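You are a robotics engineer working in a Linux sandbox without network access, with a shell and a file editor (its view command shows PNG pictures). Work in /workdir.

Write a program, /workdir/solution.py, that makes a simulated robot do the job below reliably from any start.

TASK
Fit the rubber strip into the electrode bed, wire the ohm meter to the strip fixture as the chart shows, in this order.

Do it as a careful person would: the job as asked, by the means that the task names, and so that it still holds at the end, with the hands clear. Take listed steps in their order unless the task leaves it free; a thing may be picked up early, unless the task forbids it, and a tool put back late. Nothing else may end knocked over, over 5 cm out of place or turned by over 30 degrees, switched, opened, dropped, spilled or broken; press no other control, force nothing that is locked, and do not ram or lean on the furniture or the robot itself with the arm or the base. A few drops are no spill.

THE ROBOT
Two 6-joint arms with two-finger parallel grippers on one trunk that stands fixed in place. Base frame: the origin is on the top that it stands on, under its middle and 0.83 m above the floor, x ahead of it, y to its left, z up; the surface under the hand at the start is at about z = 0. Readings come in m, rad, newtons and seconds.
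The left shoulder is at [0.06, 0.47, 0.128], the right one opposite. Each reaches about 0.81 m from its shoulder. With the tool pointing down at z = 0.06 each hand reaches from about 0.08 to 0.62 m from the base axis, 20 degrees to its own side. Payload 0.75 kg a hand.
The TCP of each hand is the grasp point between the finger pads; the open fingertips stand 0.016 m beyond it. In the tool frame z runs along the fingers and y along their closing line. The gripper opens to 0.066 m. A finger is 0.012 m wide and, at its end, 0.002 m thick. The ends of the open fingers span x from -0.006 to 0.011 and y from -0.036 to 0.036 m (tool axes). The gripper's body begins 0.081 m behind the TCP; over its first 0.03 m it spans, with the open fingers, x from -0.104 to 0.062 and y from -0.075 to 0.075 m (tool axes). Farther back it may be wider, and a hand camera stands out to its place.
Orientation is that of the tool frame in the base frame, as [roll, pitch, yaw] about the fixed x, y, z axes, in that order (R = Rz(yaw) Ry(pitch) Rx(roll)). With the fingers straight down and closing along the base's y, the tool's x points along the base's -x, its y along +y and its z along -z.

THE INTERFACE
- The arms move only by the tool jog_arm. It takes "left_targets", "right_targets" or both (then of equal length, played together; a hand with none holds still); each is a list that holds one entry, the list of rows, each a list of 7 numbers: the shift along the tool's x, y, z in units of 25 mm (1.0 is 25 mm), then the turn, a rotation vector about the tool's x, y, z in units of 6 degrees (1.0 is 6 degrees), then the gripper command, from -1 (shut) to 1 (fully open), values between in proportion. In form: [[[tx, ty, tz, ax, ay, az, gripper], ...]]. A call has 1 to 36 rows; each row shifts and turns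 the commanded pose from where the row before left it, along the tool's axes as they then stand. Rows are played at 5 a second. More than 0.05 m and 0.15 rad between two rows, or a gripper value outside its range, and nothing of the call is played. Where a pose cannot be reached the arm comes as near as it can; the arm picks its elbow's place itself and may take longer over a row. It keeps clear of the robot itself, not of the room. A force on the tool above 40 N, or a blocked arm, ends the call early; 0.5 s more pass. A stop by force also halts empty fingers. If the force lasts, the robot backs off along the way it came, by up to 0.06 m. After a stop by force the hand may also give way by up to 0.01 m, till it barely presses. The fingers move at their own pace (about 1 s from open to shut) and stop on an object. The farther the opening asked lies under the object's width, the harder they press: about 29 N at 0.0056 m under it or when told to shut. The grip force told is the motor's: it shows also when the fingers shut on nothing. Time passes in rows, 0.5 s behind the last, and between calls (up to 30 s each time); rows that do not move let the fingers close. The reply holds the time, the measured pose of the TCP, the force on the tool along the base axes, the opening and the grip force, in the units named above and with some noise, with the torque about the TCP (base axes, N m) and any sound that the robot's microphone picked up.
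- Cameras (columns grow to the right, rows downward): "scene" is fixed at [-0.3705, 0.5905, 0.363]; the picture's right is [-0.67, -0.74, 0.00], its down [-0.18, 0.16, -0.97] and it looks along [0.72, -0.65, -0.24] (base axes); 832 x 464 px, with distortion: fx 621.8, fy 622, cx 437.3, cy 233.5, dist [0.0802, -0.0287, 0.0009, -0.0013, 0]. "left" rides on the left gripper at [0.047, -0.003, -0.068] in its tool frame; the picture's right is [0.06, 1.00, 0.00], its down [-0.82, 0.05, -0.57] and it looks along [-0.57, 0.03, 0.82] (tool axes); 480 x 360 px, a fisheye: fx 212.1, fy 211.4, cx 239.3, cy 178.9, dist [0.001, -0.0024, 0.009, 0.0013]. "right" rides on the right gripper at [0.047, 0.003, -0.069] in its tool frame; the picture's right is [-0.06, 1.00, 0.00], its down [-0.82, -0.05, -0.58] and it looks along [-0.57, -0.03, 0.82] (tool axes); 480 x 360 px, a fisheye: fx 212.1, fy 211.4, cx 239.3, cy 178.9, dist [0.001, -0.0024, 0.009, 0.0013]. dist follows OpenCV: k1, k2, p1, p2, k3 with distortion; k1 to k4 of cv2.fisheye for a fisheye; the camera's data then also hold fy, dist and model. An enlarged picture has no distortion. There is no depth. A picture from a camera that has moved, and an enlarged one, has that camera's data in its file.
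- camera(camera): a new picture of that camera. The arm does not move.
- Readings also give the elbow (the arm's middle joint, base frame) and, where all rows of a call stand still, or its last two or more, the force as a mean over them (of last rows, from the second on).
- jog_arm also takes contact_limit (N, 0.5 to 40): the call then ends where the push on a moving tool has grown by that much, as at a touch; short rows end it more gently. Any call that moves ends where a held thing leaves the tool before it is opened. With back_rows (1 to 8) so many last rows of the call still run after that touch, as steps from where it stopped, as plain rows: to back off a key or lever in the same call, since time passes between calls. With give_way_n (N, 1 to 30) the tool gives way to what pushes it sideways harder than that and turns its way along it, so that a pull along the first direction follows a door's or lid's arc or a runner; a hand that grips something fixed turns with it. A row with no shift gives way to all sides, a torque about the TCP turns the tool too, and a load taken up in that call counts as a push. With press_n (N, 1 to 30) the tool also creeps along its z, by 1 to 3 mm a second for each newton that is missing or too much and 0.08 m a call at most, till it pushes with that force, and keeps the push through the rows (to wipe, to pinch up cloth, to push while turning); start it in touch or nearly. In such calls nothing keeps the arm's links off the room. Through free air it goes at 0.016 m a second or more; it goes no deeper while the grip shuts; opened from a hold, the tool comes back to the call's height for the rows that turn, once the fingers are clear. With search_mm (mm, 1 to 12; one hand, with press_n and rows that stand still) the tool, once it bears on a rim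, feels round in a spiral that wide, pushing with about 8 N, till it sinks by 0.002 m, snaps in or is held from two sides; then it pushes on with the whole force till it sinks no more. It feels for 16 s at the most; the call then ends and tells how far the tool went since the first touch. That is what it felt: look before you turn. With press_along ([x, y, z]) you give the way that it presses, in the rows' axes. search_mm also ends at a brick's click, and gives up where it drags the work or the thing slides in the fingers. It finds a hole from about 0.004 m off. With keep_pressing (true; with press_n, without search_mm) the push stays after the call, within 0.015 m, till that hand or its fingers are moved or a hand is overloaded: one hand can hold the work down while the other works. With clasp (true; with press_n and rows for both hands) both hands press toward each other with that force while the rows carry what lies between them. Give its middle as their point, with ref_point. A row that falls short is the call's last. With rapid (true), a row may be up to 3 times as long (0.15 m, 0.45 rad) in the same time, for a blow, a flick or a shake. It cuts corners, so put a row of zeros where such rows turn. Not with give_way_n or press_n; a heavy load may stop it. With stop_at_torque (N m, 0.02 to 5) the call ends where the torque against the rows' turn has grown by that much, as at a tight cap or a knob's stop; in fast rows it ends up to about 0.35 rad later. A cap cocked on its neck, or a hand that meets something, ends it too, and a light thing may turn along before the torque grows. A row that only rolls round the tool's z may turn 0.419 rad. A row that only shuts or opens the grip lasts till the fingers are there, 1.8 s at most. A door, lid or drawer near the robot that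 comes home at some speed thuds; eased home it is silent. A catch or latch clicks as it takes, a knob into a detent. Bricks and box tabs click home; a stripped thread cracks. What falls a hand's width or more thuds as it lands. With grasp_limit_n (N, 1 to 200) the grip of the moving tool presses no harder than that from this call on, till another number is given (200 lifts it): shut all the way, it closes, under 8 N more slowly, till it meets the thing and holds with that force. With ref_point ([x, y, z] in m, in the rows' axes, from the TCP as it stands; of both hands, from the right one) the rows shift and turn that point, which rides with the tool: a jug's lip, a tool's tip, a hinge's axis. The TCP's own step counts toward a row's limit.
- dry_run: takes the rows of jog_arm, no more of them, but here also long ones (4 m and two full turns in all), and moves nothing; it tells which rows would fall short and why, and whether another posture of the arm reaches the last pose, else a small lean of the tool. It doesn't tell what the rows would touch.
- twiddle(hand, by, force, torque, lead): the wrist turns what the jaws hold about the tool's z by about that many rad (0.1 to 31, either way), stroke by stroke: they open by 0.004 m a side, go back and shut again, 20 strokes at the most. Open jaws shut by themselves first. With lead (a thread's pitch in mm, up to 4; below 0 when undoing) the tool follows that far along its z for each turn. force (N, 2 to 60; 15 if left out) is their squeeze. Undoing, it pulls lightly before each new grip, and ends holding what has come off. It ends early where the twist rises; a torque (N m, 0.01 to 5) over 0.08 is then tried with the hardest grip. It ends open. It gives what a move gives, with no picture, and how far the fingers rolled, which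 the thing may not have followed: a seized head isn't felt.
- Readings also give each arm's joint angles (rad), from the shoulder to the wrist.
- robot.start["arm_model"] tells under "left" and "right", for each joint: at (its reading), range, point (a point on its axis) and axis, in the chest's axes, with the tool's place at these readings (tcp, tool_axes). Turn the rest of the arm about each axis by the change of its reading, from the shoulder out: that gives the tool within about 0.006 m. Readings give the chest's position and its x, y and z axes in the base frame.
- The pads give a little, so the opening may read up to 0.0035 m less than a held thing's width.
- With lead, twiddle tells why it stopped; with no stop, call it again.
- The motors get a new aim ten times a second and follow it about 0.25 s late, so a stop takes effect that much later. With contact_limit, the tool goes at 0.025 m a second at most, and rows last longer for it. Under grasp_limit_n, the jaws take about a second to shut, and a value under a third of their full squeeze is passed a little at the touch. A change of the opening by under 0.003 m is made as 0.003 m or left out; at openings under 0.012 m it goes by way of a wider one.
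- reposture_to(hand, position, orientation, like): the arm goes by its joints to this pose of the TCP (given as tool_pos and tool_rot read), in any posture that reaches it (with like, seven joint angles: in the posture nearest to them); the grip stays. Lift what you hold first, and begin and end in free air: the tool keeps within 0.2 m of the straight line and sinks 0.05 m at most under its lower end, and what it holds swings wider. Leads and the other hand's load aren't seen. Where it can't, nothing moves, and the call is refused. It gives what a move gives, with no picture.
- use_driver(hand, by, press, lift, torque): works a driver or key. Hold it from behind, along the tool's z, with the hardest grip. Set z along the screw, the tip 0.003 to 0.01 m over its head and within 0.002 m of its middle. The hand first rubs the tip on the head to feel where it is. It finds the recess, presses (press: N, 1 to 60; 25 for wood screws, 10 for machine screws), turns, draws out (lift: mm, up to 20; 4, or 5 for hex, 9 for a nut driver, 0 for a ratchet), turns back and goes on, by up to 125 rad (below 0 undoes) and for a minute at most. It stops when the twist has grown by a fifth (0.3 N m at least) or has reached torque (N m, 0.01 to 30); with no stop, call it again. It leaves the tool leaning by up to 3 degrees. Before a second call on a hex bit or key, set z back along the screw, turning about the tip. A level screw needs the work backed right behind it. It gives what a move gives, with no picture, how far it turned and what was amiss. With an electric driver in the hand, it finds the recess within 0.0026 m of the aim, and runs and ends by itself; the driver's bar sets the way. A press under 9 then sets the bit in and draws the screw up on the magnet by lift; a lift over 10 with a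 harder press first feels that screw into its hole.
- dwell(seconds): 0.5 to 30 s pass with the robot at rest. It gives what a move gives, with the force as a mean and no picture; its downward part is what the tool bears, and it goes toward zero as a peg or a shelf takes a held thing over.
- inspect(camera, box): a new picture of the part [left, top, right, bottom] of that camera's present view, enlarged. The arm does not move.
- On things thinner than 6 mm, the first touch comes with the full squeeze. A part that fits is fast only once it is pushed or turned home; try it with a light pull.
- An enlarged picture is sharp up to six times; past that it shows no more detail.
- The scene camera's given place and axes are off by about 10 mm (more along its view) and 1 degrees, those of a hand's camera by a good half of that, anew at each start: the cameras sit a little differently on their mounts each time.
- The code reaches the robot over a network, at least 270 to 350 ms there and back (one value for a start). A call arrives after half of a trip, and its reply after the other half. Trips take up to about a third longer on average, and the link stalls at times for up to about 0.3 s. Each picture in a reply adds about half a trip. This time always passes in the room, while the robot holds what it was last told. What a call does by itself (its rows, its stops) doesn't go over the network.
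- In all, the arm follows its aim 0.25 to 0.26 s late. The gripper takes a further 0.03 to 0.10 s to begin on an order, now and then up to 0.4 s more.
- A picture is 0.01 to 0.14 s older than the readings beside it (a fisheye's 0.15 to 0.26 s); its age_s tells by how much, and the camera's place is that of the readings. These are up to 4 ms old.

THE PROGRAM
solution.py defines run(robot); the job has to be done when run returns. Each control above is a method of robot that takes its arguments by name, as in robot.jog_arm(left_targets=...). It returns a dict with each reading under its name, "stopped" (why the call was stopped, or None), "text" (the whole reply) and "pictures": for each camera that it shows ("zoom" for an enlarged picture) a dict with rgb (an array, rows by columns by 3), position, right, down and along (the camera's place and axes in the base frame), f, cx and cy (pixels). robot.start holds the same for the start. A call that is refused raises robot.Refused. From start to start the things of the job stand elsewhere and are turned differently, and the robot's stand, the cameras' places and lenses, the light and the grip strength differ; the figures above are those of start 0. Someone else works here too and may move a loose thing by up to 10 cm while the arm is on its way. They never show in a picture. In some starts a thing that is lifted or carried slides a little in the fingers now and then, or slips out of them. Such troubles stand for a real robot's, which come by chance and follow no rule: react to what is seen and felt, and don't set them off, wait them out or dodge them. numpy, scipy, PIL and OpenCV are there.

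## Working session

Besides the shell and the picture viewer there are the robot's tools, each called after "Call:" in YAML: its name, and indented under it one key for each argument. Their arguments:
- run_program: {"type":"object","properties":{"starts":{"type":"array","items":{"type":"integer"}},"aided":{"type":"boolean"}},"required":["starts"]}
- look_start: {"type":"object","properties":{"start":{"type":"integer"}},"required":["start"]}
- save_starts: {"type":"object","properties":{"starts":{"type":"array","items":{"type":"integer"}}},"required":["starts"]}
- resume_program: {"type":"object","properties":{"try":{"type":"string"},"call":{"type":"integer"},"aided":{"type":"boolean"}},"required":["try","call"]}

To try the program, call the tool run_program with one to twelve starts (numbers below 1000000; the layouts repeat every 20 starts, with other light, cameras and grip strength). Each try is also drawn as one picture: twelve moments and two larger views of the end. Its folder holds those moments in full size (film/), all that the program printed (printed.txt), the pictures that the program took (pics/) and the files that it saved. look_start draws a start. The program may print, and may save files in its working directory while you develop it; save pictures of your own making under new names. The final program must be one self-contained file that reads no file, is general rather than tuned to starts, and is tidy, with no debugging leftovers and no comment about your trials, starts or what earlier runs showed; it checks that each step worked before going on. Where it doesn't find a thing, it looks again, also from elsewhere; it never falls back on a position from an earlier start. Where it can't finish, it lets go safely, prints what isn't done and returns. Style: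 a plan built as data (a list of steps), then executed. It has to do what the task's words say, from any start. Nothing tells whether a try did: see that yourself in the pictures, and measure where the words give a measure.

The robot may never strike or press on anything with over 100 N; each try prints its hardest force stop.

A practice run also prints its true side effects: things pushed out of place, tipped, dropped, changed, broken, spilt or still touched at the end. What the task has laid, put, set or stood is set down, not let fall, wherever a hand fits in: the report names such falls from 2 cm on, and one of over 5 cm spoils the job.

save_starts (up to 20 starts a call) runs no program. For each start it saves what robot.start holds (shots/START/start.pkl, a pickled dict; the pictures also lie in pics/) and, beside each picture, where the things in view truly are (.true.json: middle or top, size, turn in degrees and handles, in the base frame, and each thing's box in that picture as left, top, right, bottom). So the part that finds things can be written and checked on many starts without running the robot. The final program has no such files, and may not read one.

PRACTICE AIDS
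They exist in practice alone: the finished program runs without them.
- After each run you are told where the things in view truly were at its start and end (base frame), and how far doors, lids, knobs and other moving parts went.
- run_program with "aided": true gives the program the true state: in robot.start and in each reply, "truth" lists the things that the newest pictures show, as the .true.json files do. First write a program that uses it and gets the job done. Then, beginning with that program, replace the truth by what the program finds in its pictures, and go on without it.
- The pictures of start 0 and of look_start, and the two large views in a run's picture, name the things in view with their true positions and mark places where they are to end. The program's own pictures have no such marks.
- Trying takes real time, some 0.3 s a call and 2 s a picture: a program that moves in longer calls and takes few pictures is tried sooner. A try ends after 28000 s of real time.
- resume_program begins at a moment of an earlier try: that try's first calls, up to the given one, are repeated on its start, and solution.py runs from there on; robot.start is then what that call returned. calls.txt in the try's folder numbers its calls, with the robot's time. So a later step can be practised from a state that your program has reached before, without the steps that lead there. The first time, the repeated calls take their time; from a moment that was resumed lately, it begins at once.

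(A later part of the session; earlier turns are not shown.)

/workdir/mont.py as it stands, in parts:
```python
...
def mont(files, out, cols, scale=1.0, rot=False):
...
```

```bash
cd /workdir && ls && cat build.sh && cat p1_geom.py p2_vision.py
```

```text
__pycache__
ba0.py
build.sh
cal.py
cal2.py
cal3.py
dbg.py
dev.py
edge.py
fing.py
kin.py
main.py
mont.py
p1_geom.py
p2_vision.py
p3_shapes.py
p4_arm.py
pics
runs
shots
solution.py
start0
t_front.py
v
#!/bin/bash
cd /workdir; cat p[0-9]_*.py > main.py
"""Fit the rubber strip into the electrode bed, then wire the ohm meter to the fixture.

The arms' readings are several degrees off, so each arm first calibrates itself on the two boxes. From
then on every thing is placed by fitting its edges to pictures of the hand cameras.
"""
import cv2
import numpy as np
from scipy.spatial.transform import Rotation

MM = 0.001
DEG = np.pi / 180
X, Y, Z = np.eye(3)


class Trouble(Exception):
    """A step did not work out."""


# ---------------------------------------------------------------- poses (4 x 4)

def turn(vector):
    return cv2.Rodrigues(np.asarray(vector, float))[0]


def turn_vector(matrix):
    return Rotation.from_matrix(matrix).as_rotvec()


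def pose(place=(0, 0, 0), axes=np.eye(3)):
    T = np.eye(4)
    T[:3, :3], T[:3, 3] = axes, place
    return T


def squared(axes):
    u, _, v = np.linalg.svd(axes)
    return u @ v


def inv(T):
    return pose(-T[:3, :3].T @ T[:3, 3], T[:3, :3].T)


def apply(T, points):
    return np.asarray(points, float) @ T[:3, :3].T + T[:3, 3]


def step_pose(v):
    """The pose of a small step [shift, turn]."""
    return pose(v[:3], turn(v[3:]))


def step_between(A, B):
    D = inv(A) @ B
    return np.r_[D[:3, 3], turn_vector(D[:3, :3])]


def level(place, yaw=0.0):
    return pose(place, turn(Z * yaw))


def yaw_of(T):
    return np.arctan2(T[1, 0], T[0, 0])


def shifted(T, by):
    return pose(T[:3, 3] + by, T[:3, :3])


def hand_pose(place, yaw=0.0, tilt=0.0, roll=0.0):
    """Fingers down and camera looking along yaw; tilt swings the fingers forward."""
    return pose(place, turn(Z * yaw) @ turn(X * roll) @ turn(-Y * tilt) @ np.diag([-1.0, 1.0, -1.0]))


def unit(v):
    return v / np.maximum(np.linalg.norm(v, axis=-1, keepdims=True), 1e-12)


def spread(shift_mm, turn_deg):
    """Covariance of a pose from its standard deviations."""
    return np.diag(np.r_[np.ones(3) * shift_mm * MM, np.ones(3) * turn_deg * DEG] ** 2)


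# ---------------------------------------------------------------- pictures and edge fitting

class Picture:
    """A hand camera's picture; `eye` is the camera's calibrated pose, `veil` hides the fingers."""

    def __init__(self, data):
        self.data = data
        self.rgb = data["rgb"].astype(np.float32)
        self.height, self.width = self.rgb.shape[:2]
        axes = np.array([data["right"], data["down"], data["along"]]).T
        self.read_eye = pose(data["position"], squared(axes))
        self.eye = self.read_eye
        self.joints = None
        self.veil = np.zeros((0, 3, 3))

    def project(self, points):
        """Pixels of points given in the camera's frame."""
        d = self.data
        x, y, z = points[..., 0], points[..., 1], points[..., 2]
        if d.get("model") == "fisheye":
            r = np.hypot(x, y) + 1e-12
            t = np.arctan2(r, z)
            scale = t * np.polyval(np.r_[d["dist"][::-1], 1], t * t) / r
        else:
            scale = 1 / np.maximum(z, 1e-4)
        return np.stack([d["cx"] + d["f"] * x * scale, d["cy"] + d.get("fy", d["f"]) * y * scale], -1)

    def shows(self, points, margin=0.01):
        """Which points (camera frame) lie in the picture and clear of the fingers."""
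        uv, rays = self.project(points), unit(points)
        inside = (uv > 2).all(-1) & (uv < [self.width - 3, self.height - 3]).all(-1) & (rays[..., 2] > 0.45)
        for planes in self.veil:
            inside &= (rays @ planes.T).max(-1) > margin
        return inside

    def flatten(self, plane, size, grain):
        """The picture laid onto the xy plane of a pose, centred on it, and where that is in view."""
        u, v = np.meshgrid(*[(np.arange(int(s / grain)) - int(s / grain) // 2) * grain for s in size])
        points = apply(inv(self.eye) @ plane, np.dstack([u, v, 0 * u]))
        return sample(self.rgb, self.project(points)), self.shows(points)


def sample(image, uv):
    uv = np.asarray(uv, np.float32)
    return cv2.remap(image, uv[..., 0], uv[..., 1], cv2.INTER_LINEAR, borderMode=cv2.BORDER_REPLICATE)


def blur(image, sigma):
    return cv2.GaussianBlur(image, (0, 0), sigma)


# An edge sample is a row [point, tangent, side, sign]: with sign 1 the picture's tone rises toward
# side, with -1 it falls, with 0 it may do either.

def line(a, b, side, sign, count, trim=0.1):
    a, b = np.asarray(a, float), np.asarray(b, float)
    points = a + np.linspace(trim, 1 - trim, count)[:, None] * (b - a)
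    return np.c_[points, np.tile(np.r_[unit(b - a), side, sign], (count, 1))]


def ring(centre, radius, sign, count):
    """A circle round the x axis."""
    a = np.arange(count) * 2 * np.pi / count
    out = np.c_[0 * a, np.cos(a), np.sin(a)]
    return np.c_[centre + radius * out, np.cross(X, out), out, np.full(count, sign)]


def edge_pixels(picture, T, edges):
    """Where the samples fall in the picture, and their normals there."""
    points = apply(T, edges[:, :3])
    uv = picture.project(points)
    along = unit(picture.project(points + 1e-4 * edges[:, 3:6] @ T[:3, :3].T) - uv)
    side = picture.project(points + 1e-4 * edges[:, 6:9] @ T[:3, :3].T) - uv
    normal = along[:, ::-1] * [-1, 1]
    return uv, normal * np.sign((normal * side).sum(1))[:, None]


def edges_in_view(picture, shape, T):
    edges = shape(inv(T)[:3, 3])
    return edges[picture.shows(apply(T, edges[:, :3]))]


def seek_edges(tone, uv, normal, sign, reach, least):
    """For each sample, the strongest step of tone along its normal: its offset, and whether there is one."""
    offsets = np.arange(-reach - 1.5, reach + 1.51, 0.5)
    across = uv[:, None] + normal[:, None] * offsets[:, None]
    along = (normal[:, ::-1] * [-1, 1])[:, None]
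    profile = np.mean([sample(tone, across + k * along) for k in (-2, -1, 0, 1, 2)], 0)
    slope = profile[:, 2:] - profile[:, :-2]
    slope = np.where(sign[:, None] == 0, np.abs(slope), slope * sign[:, None])
    k = slope[:, 1:-1].argmax(1) + 1
    before, peak, after = (slope[np.arange(len(k)), k + j] for j in (-1, 0, 1))
    found = (peak > least) & (peak >= before) & (peak >= after)
    fine = 0.25 * (before - after) / np.minimum(before - 2 * peak + after, -1e-6)
    return offsets[k + 1] + np.clip(fine, -0.5, 0.5), found


def search_pose(picture, tone, shape, T, cov, cap=6.0):
    """The pose near T at which the shape's edges lie best on the picture's, from coarse to fine."""
    edges = edges_in_view(picture, shape, T)
    if len(edges) < 8:
        return T
    edges = edges[::1 + len(edges) // 200]
    uv, normal = edge_pixels(picture, T, edges)
    random = np.random.default_rng(0)
    root = np.linalg.cholesky(cov)
    seeds, width = np.zeros((1, 6)), None
    for count, scale in ((5000, 1.0), (2500, 0.3), (1200, 0.1)):
        draws = seeds[random.integers(len(seeds), size=count)] + scale * random.normal(size=(count, 6))
        draws[:len(seeds)] = seeds
        steps = draws @ root.T
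        points = edges[:, :3] @ Rotation.from_rotvec(steps[:, 3:]).as_matrix().transpose(0, 2, 1)
        moved = picture.project(apply(T, points + steps[:, None, :3]))
        width = width or np.median(np.abs(((moved - uv) * normal).sum(-1)))
        sigma = np.clip(0.3 * width * scale, 1.0, 8.0)
        soft = blur(tone, sigma)
        slope = (sample(soft, moved + normal * sigma / 2) - sample(soft, moved - normal * sigma / 2))
        slope = np.where(edges[:, 9] == 0, np.abs(slope), slope * edges[:, 9])
        score = np.tanh(slope / cap).mean(1) - 0.004 * (draws ** 2).sum(1)
        seeds = draws[np.argsort(-score)[:12]]
    return T @ step_pose(root @ seeds[0])


class Fit:
    """A shape's pose in the camera's frame, its covariance, and the share of its edges that were met."""

    def __init__(self, T, cov, share, count):
        self.T, self.cov, self.share, self.count = T, cov, share, count


def fit_shape(picture, tone, shape, expected, cov, start=None, least=2.0, reaches=(6, 4, 3, 2, 2)):
    """Fit a shape, expected at a pose with that covariance, to the steps of tone in a picture."""
    T = search_pose(picture, tone, shape, expected if start is None else start, cov)
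    tone, prior = blur(tone, 0.8), np.linalg.inv(cov)
    for reach in reaches:
        edges = edges_in_view(picture, shape, T)
        if len(edges) < 8:
            return Fit(T, cov, 0.0, 0)
        uv, normal = edge_pixels(picture, T, edges)
        offset, found = seek_edges(tone, uv, normal, edges[:, 9], reach, least)
        target = uv + normal * offset[:, None]
        for _ in range(4):
            points = apply(T, edges[:, :3])
            uv = picture.project(points)
            miss = ((uv - target) * normal).sum(1)
            pull = np.stack([((picture.project(points + 1e-6 * a) - uv) * normal).sum(1) / 1e-6
                             for a in T[:3, :3].T], 1)
            rows = np.c_[pull, np.cross(edges[:, :3], pull)]
            weight = found / (1 + (miss / (0.35 * reach)) ** 2) / 1.2 ** 2
            information = rows.T @ (rows * weight[:, None]) + prior
            gradient = rows.T @ (weight * miss) + prior @ step_between(expected, T)
            T = T @ step_pose(-np.linalg.solve(information, gradient))
    met = found & (np.abs(miss) < 1.3)
    return Fit(T, np.linalg.inv(information), met.mean(), int(met.sum()))
```

```bash
cd /workdir && cat p3_shapes.py p4_arm.py
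```

```text
# ---------------------------------------------------------------- shapes
# A shape is a function from the camera's place, in the thing's frame, to the edge samples seen from there.

# A finger's outline for shut jaws (tool frame): far flank, far and near corner of its end, near flank.
FINGER = np.array([[-9.2, 2.0, -4.9], [-1.7, -0.1, 15.3], [8.5, 0.0, 15.5], [10.7, 8.6, 1.3]]) * MM

# A box's frame lies on the table under the middle of its front; x points into it.
BOX_SIZE = {"fixture": np.array([119.2, 93.9, 56.1]) * MM, "meter": np.array([119.0, 93.9, 92.5]) * MM}
SOCKETS = {"fixture": ["A", "B", "C", "D", "E"],
           "meter": ["FORCE +", "SENSE +", "GUARD", "SENSE -", "FORCE -"]}
SOCKET_PLACES = np.array([[0, 64 - 32 * k, 30] for k in range(5)]) * MM
SOCKET_RINGS = ((8.5 * MM, 1, 24), (4.25 * MM, -1, 12), (2.4 * MM, 1, 8))
BED = np.array([35.7, 0, 71.4]) * MM  # the middle of the bed, level with the top of its brackets


def finger_outline(opening, side):
    return (FINGER + Y * opening / 2) * [1, side, 1]


def fingers_shape(opening):
    parts = []
    for side in (1, -1):
        flank, far, near, back = finger_outline(opening, side)
        parts += [line(far, flank, -side * Y, 1, 16), line(far, near, -side * Y, 1, 10, 0.15),
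                  line(near, back, Z + side * Y / 2, 1, 16)]
    return lambda eye: np.vstack(parts)


def bracket_edges():
    parts = []
    for end in (1, -1):
        def at(x, y):
            return BED + np.array([x, end * y, 0]) * MM
        parts += [line(at(-15, 55), at(15, 55), Y, 0, 12), line(at(-11, 51), at(11, 51), -end * Y, -1, 8)]
        for f in (1, -1):
            parts += [line(at(15 * f, 30), at(15 * f, 55), X, 0, 10),
                      line(at(11 * f, 30), at(11 * f, 51), -f * X, -1, 8),
                      line(at(11 * f, 30), at(15 * f, 30), Y, 0, 3, 0.3)]
    return np.vstack(parts)


def box_shape(name):
    depth, half, height = BOX_SIZE[name]
    front = [ring(place, *r) for place in SOCKET_PLACES for r in SOCKET_RINGS]
    front += [line([0, -half, 0], [0, half, 0], Z, 1, 24)]
    top = [line([0, -half, height], [0, half, height], Z, 0, 16)]
    for s in (1, -1):
        front += [line([0, s * half, 0], [0, s * half, height], -s * Y, 1, 10)]
        top += [line([0, s * half, height], [depth, s * half, height], Y, 0, 12)]
    if name == "fixture":
        top += [bracket_edges()]

    def shape(eye):
        return np.vstack(top + front if unit(eye - SOCKET_PLACES[2])[0] < -0.25 else top)
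    return shape


def whiteness(rgb):
    return rgb.min(-1)


def sockets_template(grain):
    """The row of sockets of either box, as its whiteness looks from straight ahead."""
    y, z = np.meshgrid(np.arange(-54, 55) * grain, np.arange(-9, 10) * grain)
    radius = np.min([np.hypot(y - place[1], z) for place in SOCKET_PLACES], 0)
    dark = (radius < 8.5 * MM) & ((radius > 4.25 * MM) | (radius < 2.4 * MM))
    return blur(1 - dark.astype(np.float32), 1.0)


def find_box(picture, name):
    """Search a whole picture for a box by its row of sockets; gives its pose in the camera's frame, or None."""
    grain = 1.5 * MM
    template = sockets_template(grain)
    origin = picture.eye[:3, 3]
    sight = np.array([0.2, 0, SOCKET_PLACES[2, 2] - origin[2]])
    guesses = []
    for scale in 1.05 ** np.arange(-9, 8):
        for roll in np.arange(-9, 10, 3) * DEG:
            plane = pose(origin + scale * sight, turn(X * roll) @ np.array([-Y, -Z, X]).T)
            flat, seen = picture.flatten(plane, (0.6, 0.24), grain)
            match = cv2.matchTemplate(blur(whiteness(flat), 0.8) * seen, template, cv2.TM_CCOEFF_NORMED)
            for _ in range(2):
                _, score, _, corner = cv2.minMaxLoc(match)
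                match[:, max(0, corner[0] - 90):corner[0] + 90] = 0
                pixel = np.add(corner, np.array(template.shape[::-1]) // 2) - np.array(seen.shape[::-1]) // 2
                T = plane @ pose(np.r_[pixel * grain, 0], np.array([Z, -X, -Y]).T) @ pose(-SOCKET_PLACES[2])
                if score > 0.45 and box_kind(picture, T) == name:
                    guesses.append((score, inv(picture.eye) @ T))
    fits = [fit_shape(picture, whiteness(picture.rgb), box_shape(name), T, spread(6, 4))
            for _, T in sorted(guesses, key=lambda guess: -guess[0])[:4]]
    best = max(fits, key=lambda fit: fit.count, default=None)
    return best.T if best and best.share > 0.6 and best.count > 150 else None


def box_kind(picture, T):
    """The meter's sockets are coloured, the fixture's are grey."""
    rims = np.array([ring(place, 6.4 * MM, 0, 12)[:, :3] for place in SOCKET_PLACES[:4]])
    colours = sample(picture.rgb, picture.project(apply(inv(picture.eye) @ T, rims))).mean(1)
    shares = colours / (colours.sum(1, keepdims=True) + 1)
    return "meter" if shares.std(0).max() > 0.035 else "fixture"


# ---------------------------------------------------------------- arms

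JOINTS = [0, 1, 3, 4, 5, 6]  # the readings' third joint is fixed
FULL_OPENING = 0.066


class Chain:
    """An arm's kinematics as its motors know it."""

    def __init__(self, start, side):
        model, chest = start["arm_model"][side], np.array(start["chest position"])
        self.zero = np.array(model["at"])[JOINTS]
        self.low, self.high = np.array(model["range"])[JOINTS].T
        self.points = np.array(model["point"])[JOINTS] + chest
        self.axes = unit(np.array(model["axis"])[JOINTS])
        self.tool = pose(model["tcp"] + chest, squared(np.array(model["tool_axes"]).T))

    def forward(self, joints):
        """The tool's pose, and its Jacobian in the base's axes."""
        T, points, axes = np.eye(4), [], []
        for point, axis, angle in zip(self.points, self.axes, joints - self.zero):
            points.append(apply(T, point))
            axes.append(T[:3, :3] @ axis)
            R = turn(axis * angle)
            T = T @ pose(point - R @ point, R)
        T = T @ self.tool
        return T, np.c_[np.cross(axes, T[:3, 3] - points), axes].T

    def solve(self, goal, joints):
        for _ in range(60):
            T, jacobian = self.forward(joints)
            miss = np.r_[goal[:3, 3] - T[:3, 3], turn_vector(goal[:3, :3] @ T[:3, :3].T)]
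            if np.abs(miss).max() < 1e-5:
                return joints
            step = np.linalg.solve(jacobian.T @ jacobian + 1e-6 * np.eye(6), jacobian.T @ miss)
            joints = joints + step * min(1.0, 0.3 / np.abs(step).max())
        raise Trouble("a pose is out of reach")


def read_pose(reply, side):
    return pose(reply[side + "_tool_pos"], Rotation.from_euler("xyz", reply[side + "_tool_rot"]).as_matrix())


class Arm:
    """One arm. Its poses are true ones: `errors` holds what its readings are off by."""

    # joint offsets, shift of the arm's foot, shift and turn of the camera on its mount
    ERRORS = np.r_[np.array([1, 0.6, 1, 4, 4, 5]) * DEG, [5 * MM] * 3, [2 * MM] * 3, [0.5 * DEG] * 3]
    LAG = np.array([2.0, 12.0, 5.5, 5.0, 4.0, 2.0]) * 1e-3  # friction holds each joint this far behind its aim

    def __init__(self, start, side):
        self.side, self.sign = side, 1 if side == "left" else -1
        self.chain = Chain(start, side)
        self.lens = Picture(start["pictures"][side])
        self.read_mount = inv(read_pose(start, side)) @ self.lens.read_eye
        self.mount = self.read_mount
        self.errors = np.zeros(len(self.ERRORS))
        self.note(start)
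        self.aim, self.grip = read_pose(start, side), 1.0
        self.slack = np.zeros(6)  # the aim that would leave each joint just where it is, less its reading

    def note(self, reply):
        seed = np.array(reply[self.side + "_joint angles"])[JOINTS]
        self.joints = self.chain.solve(read_pose(reply, self.side), seed)
        self.opening = reply[self.side + "_opening"]
        self.force = np.array(reply[self.side + "_contact_force"])

    def eye_at(self, joints, errors):
        flange = shifted(self.chain.forward(joints + errors[:6])[0], errors[6:9])
        return flange @ self.mount @ step_pose(errors[9:])

    def tool_at(self, joints):
        return self.eye_at(joints, self.errors) @ inv(self.mount)

    @property
    def tool(self):
        return self.tool_at(self.joints)

    def joints_for(self, tool, seed):
        flange = tool @ self.mount @ inv(step_pose(self.errors[9:])) @ inv(self.mount)
        return self.chain.solve(shifted(flange, -self.errors[6:9]), seed + self.errors[:6]) - self.errors[:6]

    def set_opening(self, opening):
        self.grip = float(np.clip(2 * opening / FULL_OPENING - 1, -1, 1))

    def route(self, goals, pace):
        """The joints, row by row, along straight lines through these poses; pace is a row's length."""
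        path, T = [self.joints], self.tool
        for goal in goals:
            swing = turn_vector(T[:3, :3].T @ goal[:3, :3])
            shift = goal[:3, 3] - T[:3, 3]
            count = int(max(np.linalg.norm(shift) / pace, np.linalg.norm(swing) / min(0.11, 6 * pace))) + 1
            for share in np.arange(1, count + 1) / count:
                between = pose(T[:3, 3] + share * shift, T[:3, :3] @ turn(share * swing))
                path.append(self.joints_for(between, path[-1]))
            T = goal

    def aims_for(self, path):
        """What to ask of the motors so that, in spite of friction, the joints follow a path."""
        aims, lead = [], np.zeros(6)
        for before, joints in zip(path, path[1:]):
            moving = np.abs(joints - before) > 4e-4
            lead = np.where(moving, np.sign(joints - before), lead)
            aims.append(joints + self.slack + lead * self.LAG)
        return aims

    def rows_to(self, aims):
        rows = []
        for joints in aims:
            step = step_between(self.aim, self.chain.forward(joints)[0])
            count = int(max(np.linalg.norm(step[:3]) / 0.048, np.linalg.norm(step[3:]) / 0.145)) + 1
            start = self.aim
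            for k in range(1, count + 1):
                part = step_between(self.aim, start @ step_pose(step * k / count))
                rows.append([*map(float, part[:3] / 0.025), *map(float, part[3:] / (6 * DEG)), self.grip])
                self.aim = self.aim @ step_pose(part)
        return rows

    def still_rows(self, count):
        return [[0.0] * 6 + [self.grip]] * count

    def learn_slack(self, path):
        """Update the slack from where a free move along this path came to rest."""
        behind = self.chain.solve(self.aim, self.joints) - self.joints
        moved, last = self.joints - path[0], path[-1] - path[max(0, len(path) - 3)]
        sliding = (np.abs(moved) > 1.5e-3) & (np.abs(last) > 4e-4)
        gain = np.clip(0.4 + np.abs(path[-1] - path[0]).max() * 3, 0.4, 1.0)
        self.slack = np.where(sliding, self.slack + gain * (behind - np.sign(last) * self.LAG - self.slack),
                              self.slack + 0.7 * (np.clip(self.slack, behind - self.LAG, behind + self.LAG) - self.slack))

    def lose_aim(self):
        """After a stop or a push the robot aims at about where the tool stands."""
        self.aim = self.chain.forward(self.joints + self.slack)[0]

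    def veil(self):
        """For each finger, three planes through the camera that bound its outline."""
        planes = []
        for side in (1, -1):
            corners = apply(inv(self.mount), finger_outline(self.opening, side))
            normals = unit(np.cross(corners[:-1], corners[1:]))
            within = corners[[0, 3]].mean(0)
            planes.append(-normals * np.sign(normals @ within)[:, None])
        return np.array(planes)


class Rig:
    """Both arms, their cameras, and what is known of the arms' errors and of the boxes' places."""

    VIEW_NOISE = spread(0.7, 0.25)  # what the error model leaves unexplained in a camera's pose

    def __init__(self, robot):
        self.robot = robot
        self.left, self.right = self.arms = [Arm(robot.start, side) for side in ("left", "right")]
        self.boxes = {"fixture": np.zeros(4), "meter": np.zeros(4)}  # x, y, z, yaw
        box_spread = [0.1, 0.1, 0.3 * MM, 20 * DEG]
        self.cov = np.diag(np.r_[Arm.ERRORS, Arm.ERRORS, box_spread, box_spread] ** 2)

    # ---- moving

    def note(self, reply):
        for arm in self.arms:
            arm.note(reply)
        return reply

    def play(self, rows, **options):
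        """Play rows, given per arm, in as few calls as they fit in; ends at a stop."""
        length = max(map(len, rows.values()))
        rows = {arm: own + arm.still_rows(length - len(own)) for arm, own in rows.items()}
        for first in range(0, length, 36):
            targets = {arm.side + "_targets": [own[first:first + 36]] for arm, own in rows.items()}
            reply = self.note(self.robot.jog_arm(**targets, **options))
            if reply["stopped"]:
                for arm in rows:
                    arm.lose_aim()
                break
        return reply

    def move(self, goals, pace=0.03, rest=0, free=True, **options):
        """Move arms together, each through its list of poses."""
        paths = {arm: arm.route(poses, pace) for arm, poses in goals.items()}
        rows = {arm: arm.rows_to(arm.aims_for(path)) + arm.still_rows(rest) for arm, path in paths.items()}
        reply = self.play(rows, **options)
        if free and not reply["stopped"]:
            for arm, path in paths.items():
                arm.learn_slack(path)
        return reply

    def settle(self, goals, within=0.8 * MM, tries=8, point=(0, 0, 0)):
        """Correct until a point of each hand is that near to its place; tells whether it got there."""
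        for attempt in range(tries + 1):
            off = {arm: [goal] for arm, goal in goals.items()
                   if np.linalg.norm(apply(goal, point) - apply(arm.tool, point)) > within
                   or np.linalg.norm(step_between(goal, arm.tool)[3:]) > 1.2 * DEG}
            if not off or attempt == tries:
                return not off
            self.move(off, pace=0.015, rest=1)

    def set_jaws(self, openings, rows=4, **options):
        for arm, opening in openings.items():
            arm.set_opening(opening)
        return self.play({arm: arm.still_rows(rows) for arm in openings}, **options)

    # ---- looking

    def look(self, arm, points=None, margin=8):
        """A picture from this hand; enlarged on these points if any are given."""
        if points is None:
            data = self.robot.camera(camera=arm.side)["pictures"][arm.side]
        else:
            uv = arm.lens.project(apply(inv(arm.tool @ arm.mount), points))
            size = np.array([arm.lens.width, arm.lens.height])
            half = np.clip(np.ptp(uv, axis=0).max() / 2 + margin, 40, 150)
            middle = np.clip((uv.min(0) + uv.max(0)) / 2, half, size - half)
            box = [int(v) for v in np.r_[middle - half, middle + half]]
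            data = self.robot.inspect(camera=arm.side, box=box)["pictures"]["zoom"]
        picture = Picture(data)
        picture.joints = arm.joints = arm.chain.solve(picture.read_eye @ inv(arm.read_mount), arm.joints)
        picture.eye = arm.eye_at(picture.joints, arm.errors)
        picture.veil = arm.veil()
        return picture

    def box(self, name):
        return level(self.boxes[name][:3], self.boxes[name][3])

    def expect_box(self, arm, picture, name):
        """Where a box should lie in the camera's frame, and how that depends on all that is estimated."""
        def seen(errors, box):
            return inv(arm.eye_at(picture.joints, errors)) @ level(box[:3], box[3])
        count, box = len(Arm.ERRORS), self.boxes[name]
        T, jacobian = seen(arm.errors, box), np.zeros((6, len(self.cov)))
        for k, nudge in enumerate(1e-5 * np.eye(count)):
            jacobian[:, self.arms.index(arm) * count + k] = step_between(T, seen(arm.errors + nudge, box)) / 1e-5
        for k, nudge in enumerate(1e-5 * np.eye(4)):
            column = 2 * count + 4 * list(self.boxes).index(name) + k
            jacobian[:, column] = step_between(T, seen(arm.errors, box + nudge)) / 1e-5
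        return T, jacobian, jacobian @ self.cov @ jacobian.T + self.VIEW_NOISE

    def correct(self, picture, arm, step, jacobian, cov, remaining):
        """A Kalman update from a fit that moved an expected pose by step and left that covariance."""
        gain = self.cov @ jacobian.T @ np.linalg.inv(cov)
        change = gain @ step
        self.cov = self.cov - gain @ (cov - remaining) @ gain.T
        count = len(Arm.ERRORS)
        for k, each in enumerate(self.arms):
            each.errors = each.errors + change[k * count:(k + 1) * count]
        for k, name in enumerate(self.boxes):
            self.boxes[name] = self.boxes[name] + change[2 * count + 4 * k:][:4]
        picture.eye = arm.eye_at(picture.joints, arm.errors)

    def first_sight(self, arm, picture, name, T):
        """Take in a box that was found, at T in the camera's frame, with nothing to go by."""
        if not self.boxes[name].any():
            found = picture.eye @ T
            self.boxes[name] = np.r_[found[:2, 3], 0, yaw_of(found)]
        expected, jacobian, cov = self.expect_box(arm, picture, name)
        remaining = np.linalg.inv(np.linalg.inv(cov) + np.linalg.inv(spread(2, 1)))
        step = remaining @ np.linalg.solve(spread(2, 1), step_between(expected, T))
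        self.correct(picture, arm, step, jacobian, cov, remaining)

    def sight(self, arm, picture, name, least_share=0.5, shape=None):
        """Fit a known box in a picture and learn from it; gives its pose as this picture shows it, or None."""
        expected, jacobian, cov = self.expect_box(arm, picture, name)
        fit = fit_shape(picture, whiteness(picture.rgb), shape or box_shape(name), expected, cov)
        if fit.share < least_share or fit.count < 25:
            return None
        self.correct(picture, arm, step_between(expected, fit.T), jacobian, cov, fit.cov)
        return picture.eye @ fit.T

    def find_fingers(self, arm):
        """Measure where the camera sits relative to the fingers."""
        outline = np.vstack([finger_outline(arm.opening, side) for side in (1, -1)])
        picture = self.look(arm, apply(arm.tool, outline), margin=22)
        picture.veil = picture.veil[:0]
        fit = fit_shape(picture, picture.rgb.mean(-1), fingers_shape(arm.opening), inv(arm.read_mount),
                        spread(5, 0.6))
        if fit.share > 0.75:
            arm.mount = inv(fit.T)
        return fit.share > 0.75
```

```bash
cd /workdir && cat dbg.py solution.py mont.py; ls runs runs/006_start0 runs/006_start0/pics; cat shots/0/pics/000_scene.true.json | head -150
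```

```text
"""practice wrapper: logs every call and draws every fit"""
import sys, pickle, os, time, cv2, numpy as np
sys.path.insert(0,'/workdir')
import main as M
from dev import Rec
np.set_printoptions(precision=2,suppress=True,linewidth=200)
LOG=None; NF=[0]; CLOCK=[0,0]
def log(*a):
    global LOG
    if LOG is None: LOG=open('log.txt','w')
    print(f'[{CLOCK[1]} {CLOCK[0]:.0f}s]',*a,file=LOG,flush=True)
def overlay(pic,shape,T,text='',sc=1):
    im=pic.rgb[...,::-1].astype(np.uint8); im=cv2.resize(im,None,fx=sc,fy=sc,interpolation=cv2.INTER_CUBIC)
    E=M.edges_in_view(pic,shape,T)
    for u in pic.project(M.apply(T,E[:,:3])): cv2.circle(im,tuple(int(v) for v in ((u+.5)*sc-.5)*16),14,(255,0,255),-1,cv2.LINE_AA,4)
    im=im[::-1,::-1].copy(); cv2.putText(im,text,(25,14),0,.45,(0,255,0),1); return im
_fit=M.fit_shape
def fit_shape(pic,tone,shape,expected,cov,*a,**k):
    f=_fit(pic,tone,shape,expected,cov,*a,**k); NF[0]+=1
    os.makedirs('fits',exist_ok=True); name=shape.__qualname__.split('.')[0]; d=M.step_between(expected,f.T)
    cv2.imwrite(f'fits/{NF[0]:03d}_{name}.jpg',overlay(pic,shape,f.T,f'{NF[0]} c{CLOCK[1]} {f.share:.2f} {f.count}'))
    log(f'  fit {NF[0]} {name} share {f.share:.2f} n {f.count} d',d[:3]*1000,d[3:]/M.DEG,'sd',np.sqrt(np.diag(f.cov))[:3]*1000,np.sqrt(np.diag(f.cov))[3:]/M.DEG)
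    return f
class Rec2(Rec):
    def __getattr__(s,n):
        fn=Rec.__getattr__(s,n)
        def call(**k):
            r=fn(**k); CLOCK[1]+=1; CLOCK[0]=r.get('clock',CLOCK[0]); s.last=r
            if 'truth' in r: s.truth=r['truth']
            extra=[l for l in r['text'].split('\n') if n not in('camera','inspect') and not l.startswith(('clock','left_','right_','chest','left joints','right joints'))]
            if extra or r.get('stopped'): log('  !',n,r.get('stopped'),extra)
            return r
        return call
def hook(robot):
    M.fit_shape=fit_shape; r=Rec2(robot); r.truth=robot.start.get('truth'); return r
import sys; sys.path.insert(0,'/workdir')
from dbg import *
from main import *
def calibrate(rig):
    L,R=rig.arms
    rig.move({L:[hand_pose([.22,.18,.2],0,42*DEG)],R:[hand_pose([.22,-.08,.2],0,42*DEG)]},rest=1)
    for arm,name in((R,'fixture'),(L,'meter')):
        assert rig.find_fingers(arm)
        log(arm.side,'mount',step_between(arm.read_mount,arm.mount)*1000)
        pic=rig.look(arm); T=find_box(pic,name); rig.first_sight(arm,pic,name,T); rig.sight(arm,pic,name)
    for off,yaw,tilt,roll in (([-.07,0,.12],0,40,0),([-.07,.09,.13],-40,35,0),([-.07,.01,.17],20,5,0),([-.06,.02,.14],0,30,-25)):
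        goals={arm:[hand_pose(apply(rig.box(name),np.array(off)*[1,arm.sign,1]),yaw*DEG*arm.sign,tilt*DEG,roll*DEG*arm.sign)] for arm,name in((R,'fixture'),(L,'meter'))}
        rig.move(goals,rest=2)
        for arm,name in((R,'fixture'),(L,'meter')):
            d,h,H=BOX_SIZE[name]
            pic=rig.look(arm,apply(rig.box(name),[[0,h,0],[0,-h,0],[0,h,H],[0,-h,H],[d/2,0,H]]))
            rig.sight(arm,pic,name); log(arm.side,arm.errors[:6]/DEG,arm.errors[6:12]*1000,arm.errors[12:]/DEG,rig.boxes[name]*1000)
def run(robot):
    robot=hook(robot); rig=Rig(robot); L,R=rig.arms
    calibrate(rig)
    log([t for t in robot.start['truth'] if 'bed' in t['name']])
    pickle.dump({k:v for k,v in rig.__dict__.items() if k!='robot'},open('rig.pkl','wb'))
    rng=np.random.default_rng(0)
    G={arm:hand_pose(apply(rig.box(name),[-.06,0,.06]),0,20*DEG) for arm,name in((R,'fixture'),(L,'meter'))}
    rig.move({a:[shifted(g,[-.02,0,.04]),g] for a,g in G.items()})
    for k in range(6):
        g={a:shifted(T,rng.normal(size=3)*.005) for a,T in G.items()}
        for i in range(5):
            rig.move({a:[T] for a,T in g.items()},pace=.015,rest=1)
            log(k,i,*[(a.tool[:3,3]-T[:3,3])*1000 for a,T in g.items()],*[a.slack*1000 for a in g])
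    rig.move({a:[shifted(g,[-.02,0,.1])] for a,g in G.items()})
    if abs(robot.start['pictures']['scene']['position'][2]-.363)<.002:
        L.set_opening(0.026)
        for yaw in(-42,48):
            rig.move({L:[hand_pose([.33,.15,.16],yaw*DEG)]},rest=4)
            robot.inspect(camera='scene',box=[210,60,410,260])
import sys, cv2, numpy as np
def mont(files, out, cols, scale=1.0, rot=False):
    ims=[cv2.imread(f) if isinstance(f,str) else f for f in files]
    if rot: ims=[i[::-1,::-1].copy() for i in ims]
    ims=[cv2.resize(i,None,fx=scale,fy=scale,interpolation=cv2.INTER_AREA if scale<1 else cv2.INTER_CUBIC) for i in ims]
    h=max(i.shape[0] for i in ims); w=max(i.shape[1] for i in ims)
    rows=(len(ims)+cols-1)//cols
    M=np.zeros((rows*h,cols*w,3),np.uint8)
    for k,i in enumerate(ims):
        r,c=divmod(k,cols); M[r*h:r*h+i.shape[0],c*w:c*w+i.shape[1]]=i
        cv2.putText(M,str(k),(c*w+3,r*h+14),0,0.5,(0,255,255),1)
    cv2.imwrite(out,M)
if __name__=='__main__':
    mont(sys.argv[4:],sys.argv[1],int(sys.argv[2]),float(sys.argv[3]))
runs:
002_start1
003_start0
004_start0
004_start1
004_start4
005_start4
006_start0
006_start1
006_start6

runs/006_start0:
calls.pkl
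calls.txt
film
film.png
fits
log.txt
pics
printed.txt
rig.pkl
solution.py

runs/006_start0/pics:
000_left.json
000_left.png
000_right.json
000_right.png
000_scene.json
000_scene.png
002_zoom.json
002_zoom.png
003_right.json
003_right.png
004_zoom.json
004_zoom.png
006_left.json
006_left.png
009_zoom.json
009_zoom.png
010_zoom.json
010_zoom.png
012_zoom.json
012_zoom.png
013_zoom.json
013_zoom.png
016_zoom.json
016_zoom.png
017_zoom.json
017_zoom.png
020_zoom.json
020_zoom.png
021_zoom.json
021_zoom.png
063_zoom.json
063_zoom.png
066_zoom.json
066_zoom.png
{"time_s": 0.0, "things": [{"name": "rubber strip", "centre": [0.389, -0.297, 0.019], "size": [0.1, 0.02, 0.006], "yaw": -96.0, "tilt": 0, "foot_top_z": [0.016, 0.022], "box": [481, 260, 526, 273]}, {"name": "electrode bed", "top": [0.387, -0.06, 0.067], "size": [0.102, 0.022], "yaw": -90.0}, {"name": "blue lead", "centre": [0.146, 0.066, 0.011], "corners": [[0.162, 0.278, 0.014], [0.162, 0.278, 0.014], [0.129, -0.145, 0.014], [0.129, -0.145, 0.014]], "top_z": 0.014, "box": [311, 326, 565, 420]}, {"name": "blue plug", "centre": [0.165, 0.304, 0.014], "size": [0.012, 0.012, 0.058], "yaw": -5.0, "tilt": 90, "foot_top_z": [0.008, 0.02], "box": [257, 414, 312, 439]}, {"name": "blue plug", "centre": [0.127, -0.172, 0.014], "size": [0.012, 0.012, 0.058], "yaw": -5.0, "tilt": 90, "foot_top_z": [0.008, 0.02]}, {"name": "red lead", "centre": [0.178, 0.064, 0.011], "corners": [[0.194, 0.275, 0.014], [0.194, 0.275, 0.014], [0.161, -0.148, 0.014], [0.161, -0.148, 0.014]], "top_z": 0.014, "box": [297, 318, 553, 408]}, {"name": "red plug", "centre": [0.197, 0.302, 0.014], "size": [0.012, 0.012, 0.058], "yaw": -5.0, "tilt": 90, "foot_top_z": [0.008, 0.02], "box": [245, 403, 298, 425]}, {"name": "red plug", "centre": [0.159, -0.175, 0.014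], "size": [0.012, 0.012, 0.058], "yaw": -5.0, "tilt": 90, "foot_top_z": [0.008, 0.02], "box": [550, 310, 577, 322]}, {"name": "green lead", "centre": [0.21, 0.061, 0.011], "corners": [[0.226, 0.272, 0.014], [0.226, 0.272, 0.014], [0.193, -0.15, 0.014], [0.193, -0.15, 0.014]], "top_z": 0.014, "box": [284, 312, 538, 396]}, {"name": "green plug", "centre": [0.228, 0.299, 0.014], "size": [0.012, 0.012, 0.058], "yaw": -5.0, "tilt": 90, "foot_top_z": [0.008, 0.02], "box": [233, 392, 285, 414]}, {"name": "green plug", "centre": [0.191, -0.177, 0.014], "size": [0.012, 0.012, 0.058], "yaw": -5.0, "tilt": 90, "foot_top_z": [0.008, 0.02], "box": [535, 304, 562, 316]}, {"name": "black lead", "centre": [0.242, 0.059, 0.011], "corners": [[0.258, 0.27, 0.014], [0.258, 0.27, 0.014], [0.225, -0.153, 0.014], [0.225, -0.153, 0.014]], "top_z": 0.014, "box": [273, 306, 523, 386]}, {"name": "black plug", "centre": [0.26, 0.297, 0.014], "size": [0.012, 0.012, 0.058], "yaw": -5.0, "tilt": 90, "foot_top_z": [0.008, 0.02], "box": [222, 382, 273, 402]}, {"name": "black plug", "centre": [0.223, -0.18, 0.014], "size": [0.012, 0.012, 0.058], "yaw": -5.0, "tilt": 90, "foot_top_z": [0.008, 0.02], "box": [520, 299, 546, 311]}, {"name": "yellow lead", "centre": [0.273, 0.056, 0.011], "corners": [[0.29, 0.267, 0.014], [0.29, 0.267, 0.014], [0.257, -0.155, 0.014], [0.257, -0.155, 0.014]], "top_z": 0.014, "box": [261, 301, 508, 377]}, {"name": "yellow plug", "centre": [0.292, 0.294, 0.014], "size": [0.012, 0.012, 0.058], "yaw": -5.0, "tilt": 90, "foot_top_z": [0.008, 0.02], "box": [217, 372, 262, 391]}]}
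```

View /workdir/start0/pics/000_scene.png

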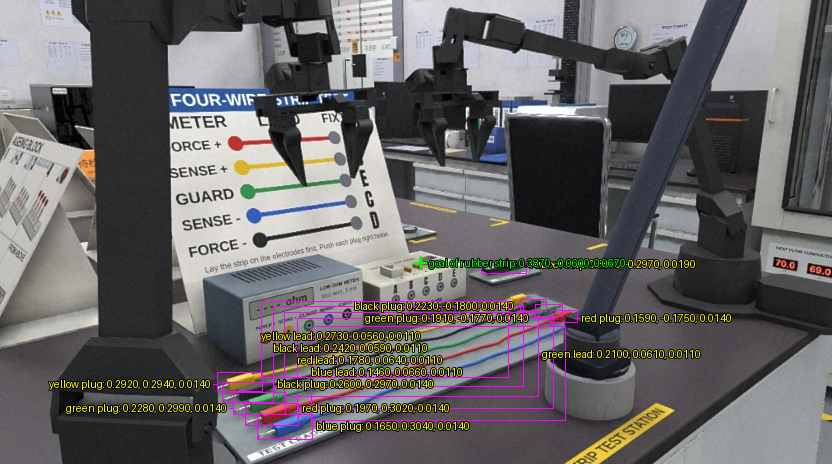

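```bash
cd /workdir && python3 -c "
from mont import mont
mont(['runs/006_start0/pics/063_zoom.png','runs/006_start0/pics/066_zoom.png'],'v/a.png',2,1.3)
mont(['runs/006_start0/pics/000_left.png','runs/006_start0/pics/000_right.png','runs/006_start0/pics/006_left.png','runs/006_start0/pics/003_right.png'],'v/b.png',2,1.3,rot=True)
"; cat dev.py | head -80
```

```text
import numpy as np, pickle, os, time, json, cv2
from scipy.spatial.transform import Rotation as Rot

def rot_of(rpy): return Rot.from_euler('xyz', rpy).as_matrix()
def down(yaw=0., tilt=0., roll=0.):
    return Rot.from_euler('z', yaw, degrees=True).as_matrix() @ Rot.from_euler('x', roll, degrees=True).as_matrix() @ Rot.from_euler('y', -tilt, degrees=True).as_matrix() @ np.diag([-1., 1, -1])

def camR(pic): 
    M=np.array([pic['right'],pic['down'],pic['along']]).T
    u,_,v=np.linalg.svd(M); return u@v
def projc(pic,X):
    X=np.asarray(X,float)
    if pic.get('model')=='fisheye':
        r=np.hypot(X[...,0],X[...,1])+1e-12; th=np.arctan2(r,X[...,2]); k=pic['dist']
        d=th*(1+k[0]*th**2+k[1]*th**4+k[2]*th**6+k[3]*th**8)
        return np.stack([pic['cx']+pic['f']*d*X[...,0]/r, pic['cy']+pic['fy']*d*X[...,1]/r],-1)
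    x=X[...,0]/X[...,2]; y=X[...,1]/X[...,2]
    if pic.get('model')=='radial':
        k=pic['dist']; r2=x*x+y*y; s=1+k[0]*r2+k[1]*r2**2+k[4]*r2**3
        x,y=x*s+2*k[2]*x*y+k[3]*(r2+2*x*x), y*s+k[2]*(r2+2*y*y)+2*k[3]*x*y
    return np.stack([pic['cx']+pic['f']*x,pic['cy']+pic.get('fy',pic['f'])*y],-1)
def proj(pic,P): return projc(pic,(np.asarray(P)-pic['position'])@camR(pic))
def box_of(pic,P,m=10):
    uv=proj(pic,P); h,w=pic['rgb'].shape[:2]
    lo=np.maximum(uv.min(0)-m,0); hi=np.minimum(uv.max(0)+m,[w,h])
    return [int(lo[0]),int(lo[1]),int(hi[0]),int(hi[1])]

class Arm:
    def __init__(s, robot, side):
        s.robot, s.side = robot, side
        s.read(robot.start); s.cp, s.cR = s.p.copy(), s.R.copy(); s.g = 1.0
    def read(s, r):
        s.p = np.array(r[s.side+'_tool_pos']); s.R = rot_of(r[s.side+'_tool_rot']); s.last = r
    def rows(s, p, R, g, step=0.03, astep=0.12, hold=0):
        rv = Rot.from_matrix(s.cR.T @ R).as_rotvec()
        n = int(max(1, np.ceil(np.linalg.norm(p-s.cp)/step), np.ceil(np.linalg.norm(rv)/astep)))
        out = []; Rk = s.cR
        for k in range(n):
            out.append(list(Rk.T @ (p-s.cp)/n/0.025) + list(rv/n/np.radians(6)) + [g])
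            Rk = Rk @ Rot.from_rotvec(rv/n).as_matrix()
        return out + [[0,0,0,0,0,0,g]]*hold
    def go(s, p, R=None, g=None, **k):
        p = np.array(p, float); R = s.cR if R is None else R; s.g = s.g if g is None else g
        kw = {a:k.pop(a) for a in list(k) if a not in ('step','astep','hold')}
        rows = s.rows(p, R, s.g, **k)
        r = s.robot.jog_arm(**{s.side+'_targets': [[[float(x) for x in w] for w in rows]]}, **kw)
        s.read(r); s.cp, s.cR = p, R
        if 0: print(s.side, "cmd", p.round(4), 'err mm', ((s.p-p)*1000).round(1), 'deg', np.degrees(Rot.from_matrix(s.R@R.T).as_rotvec()).round(2), r['stopped'], r[s.side+'_contact_force'], r['clock'])
        return r

class Rec:
    """logs every call"""
    def __init__(s,robot):
        s._r=robot; s.start=robot.start; s.Refused=robot.Refused; s.f=open('calls.pkl','wb'); pickle.dump(('start',{},robot.start),s.f)
    def __getattr__(s,n):
        fn=getattr(s._r,n)
        def call(**k):
            r=fn(**k); pickle.dump((n,k,r),s.f); s.f.flush(); return r
        return call
def calls(run):
    out=[]; f=open(f'/workdir/runs/{run}/calls.pkl','rb')
    while True:
        try: out.append(pickle.load(f))
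        except EOFError: return out
```

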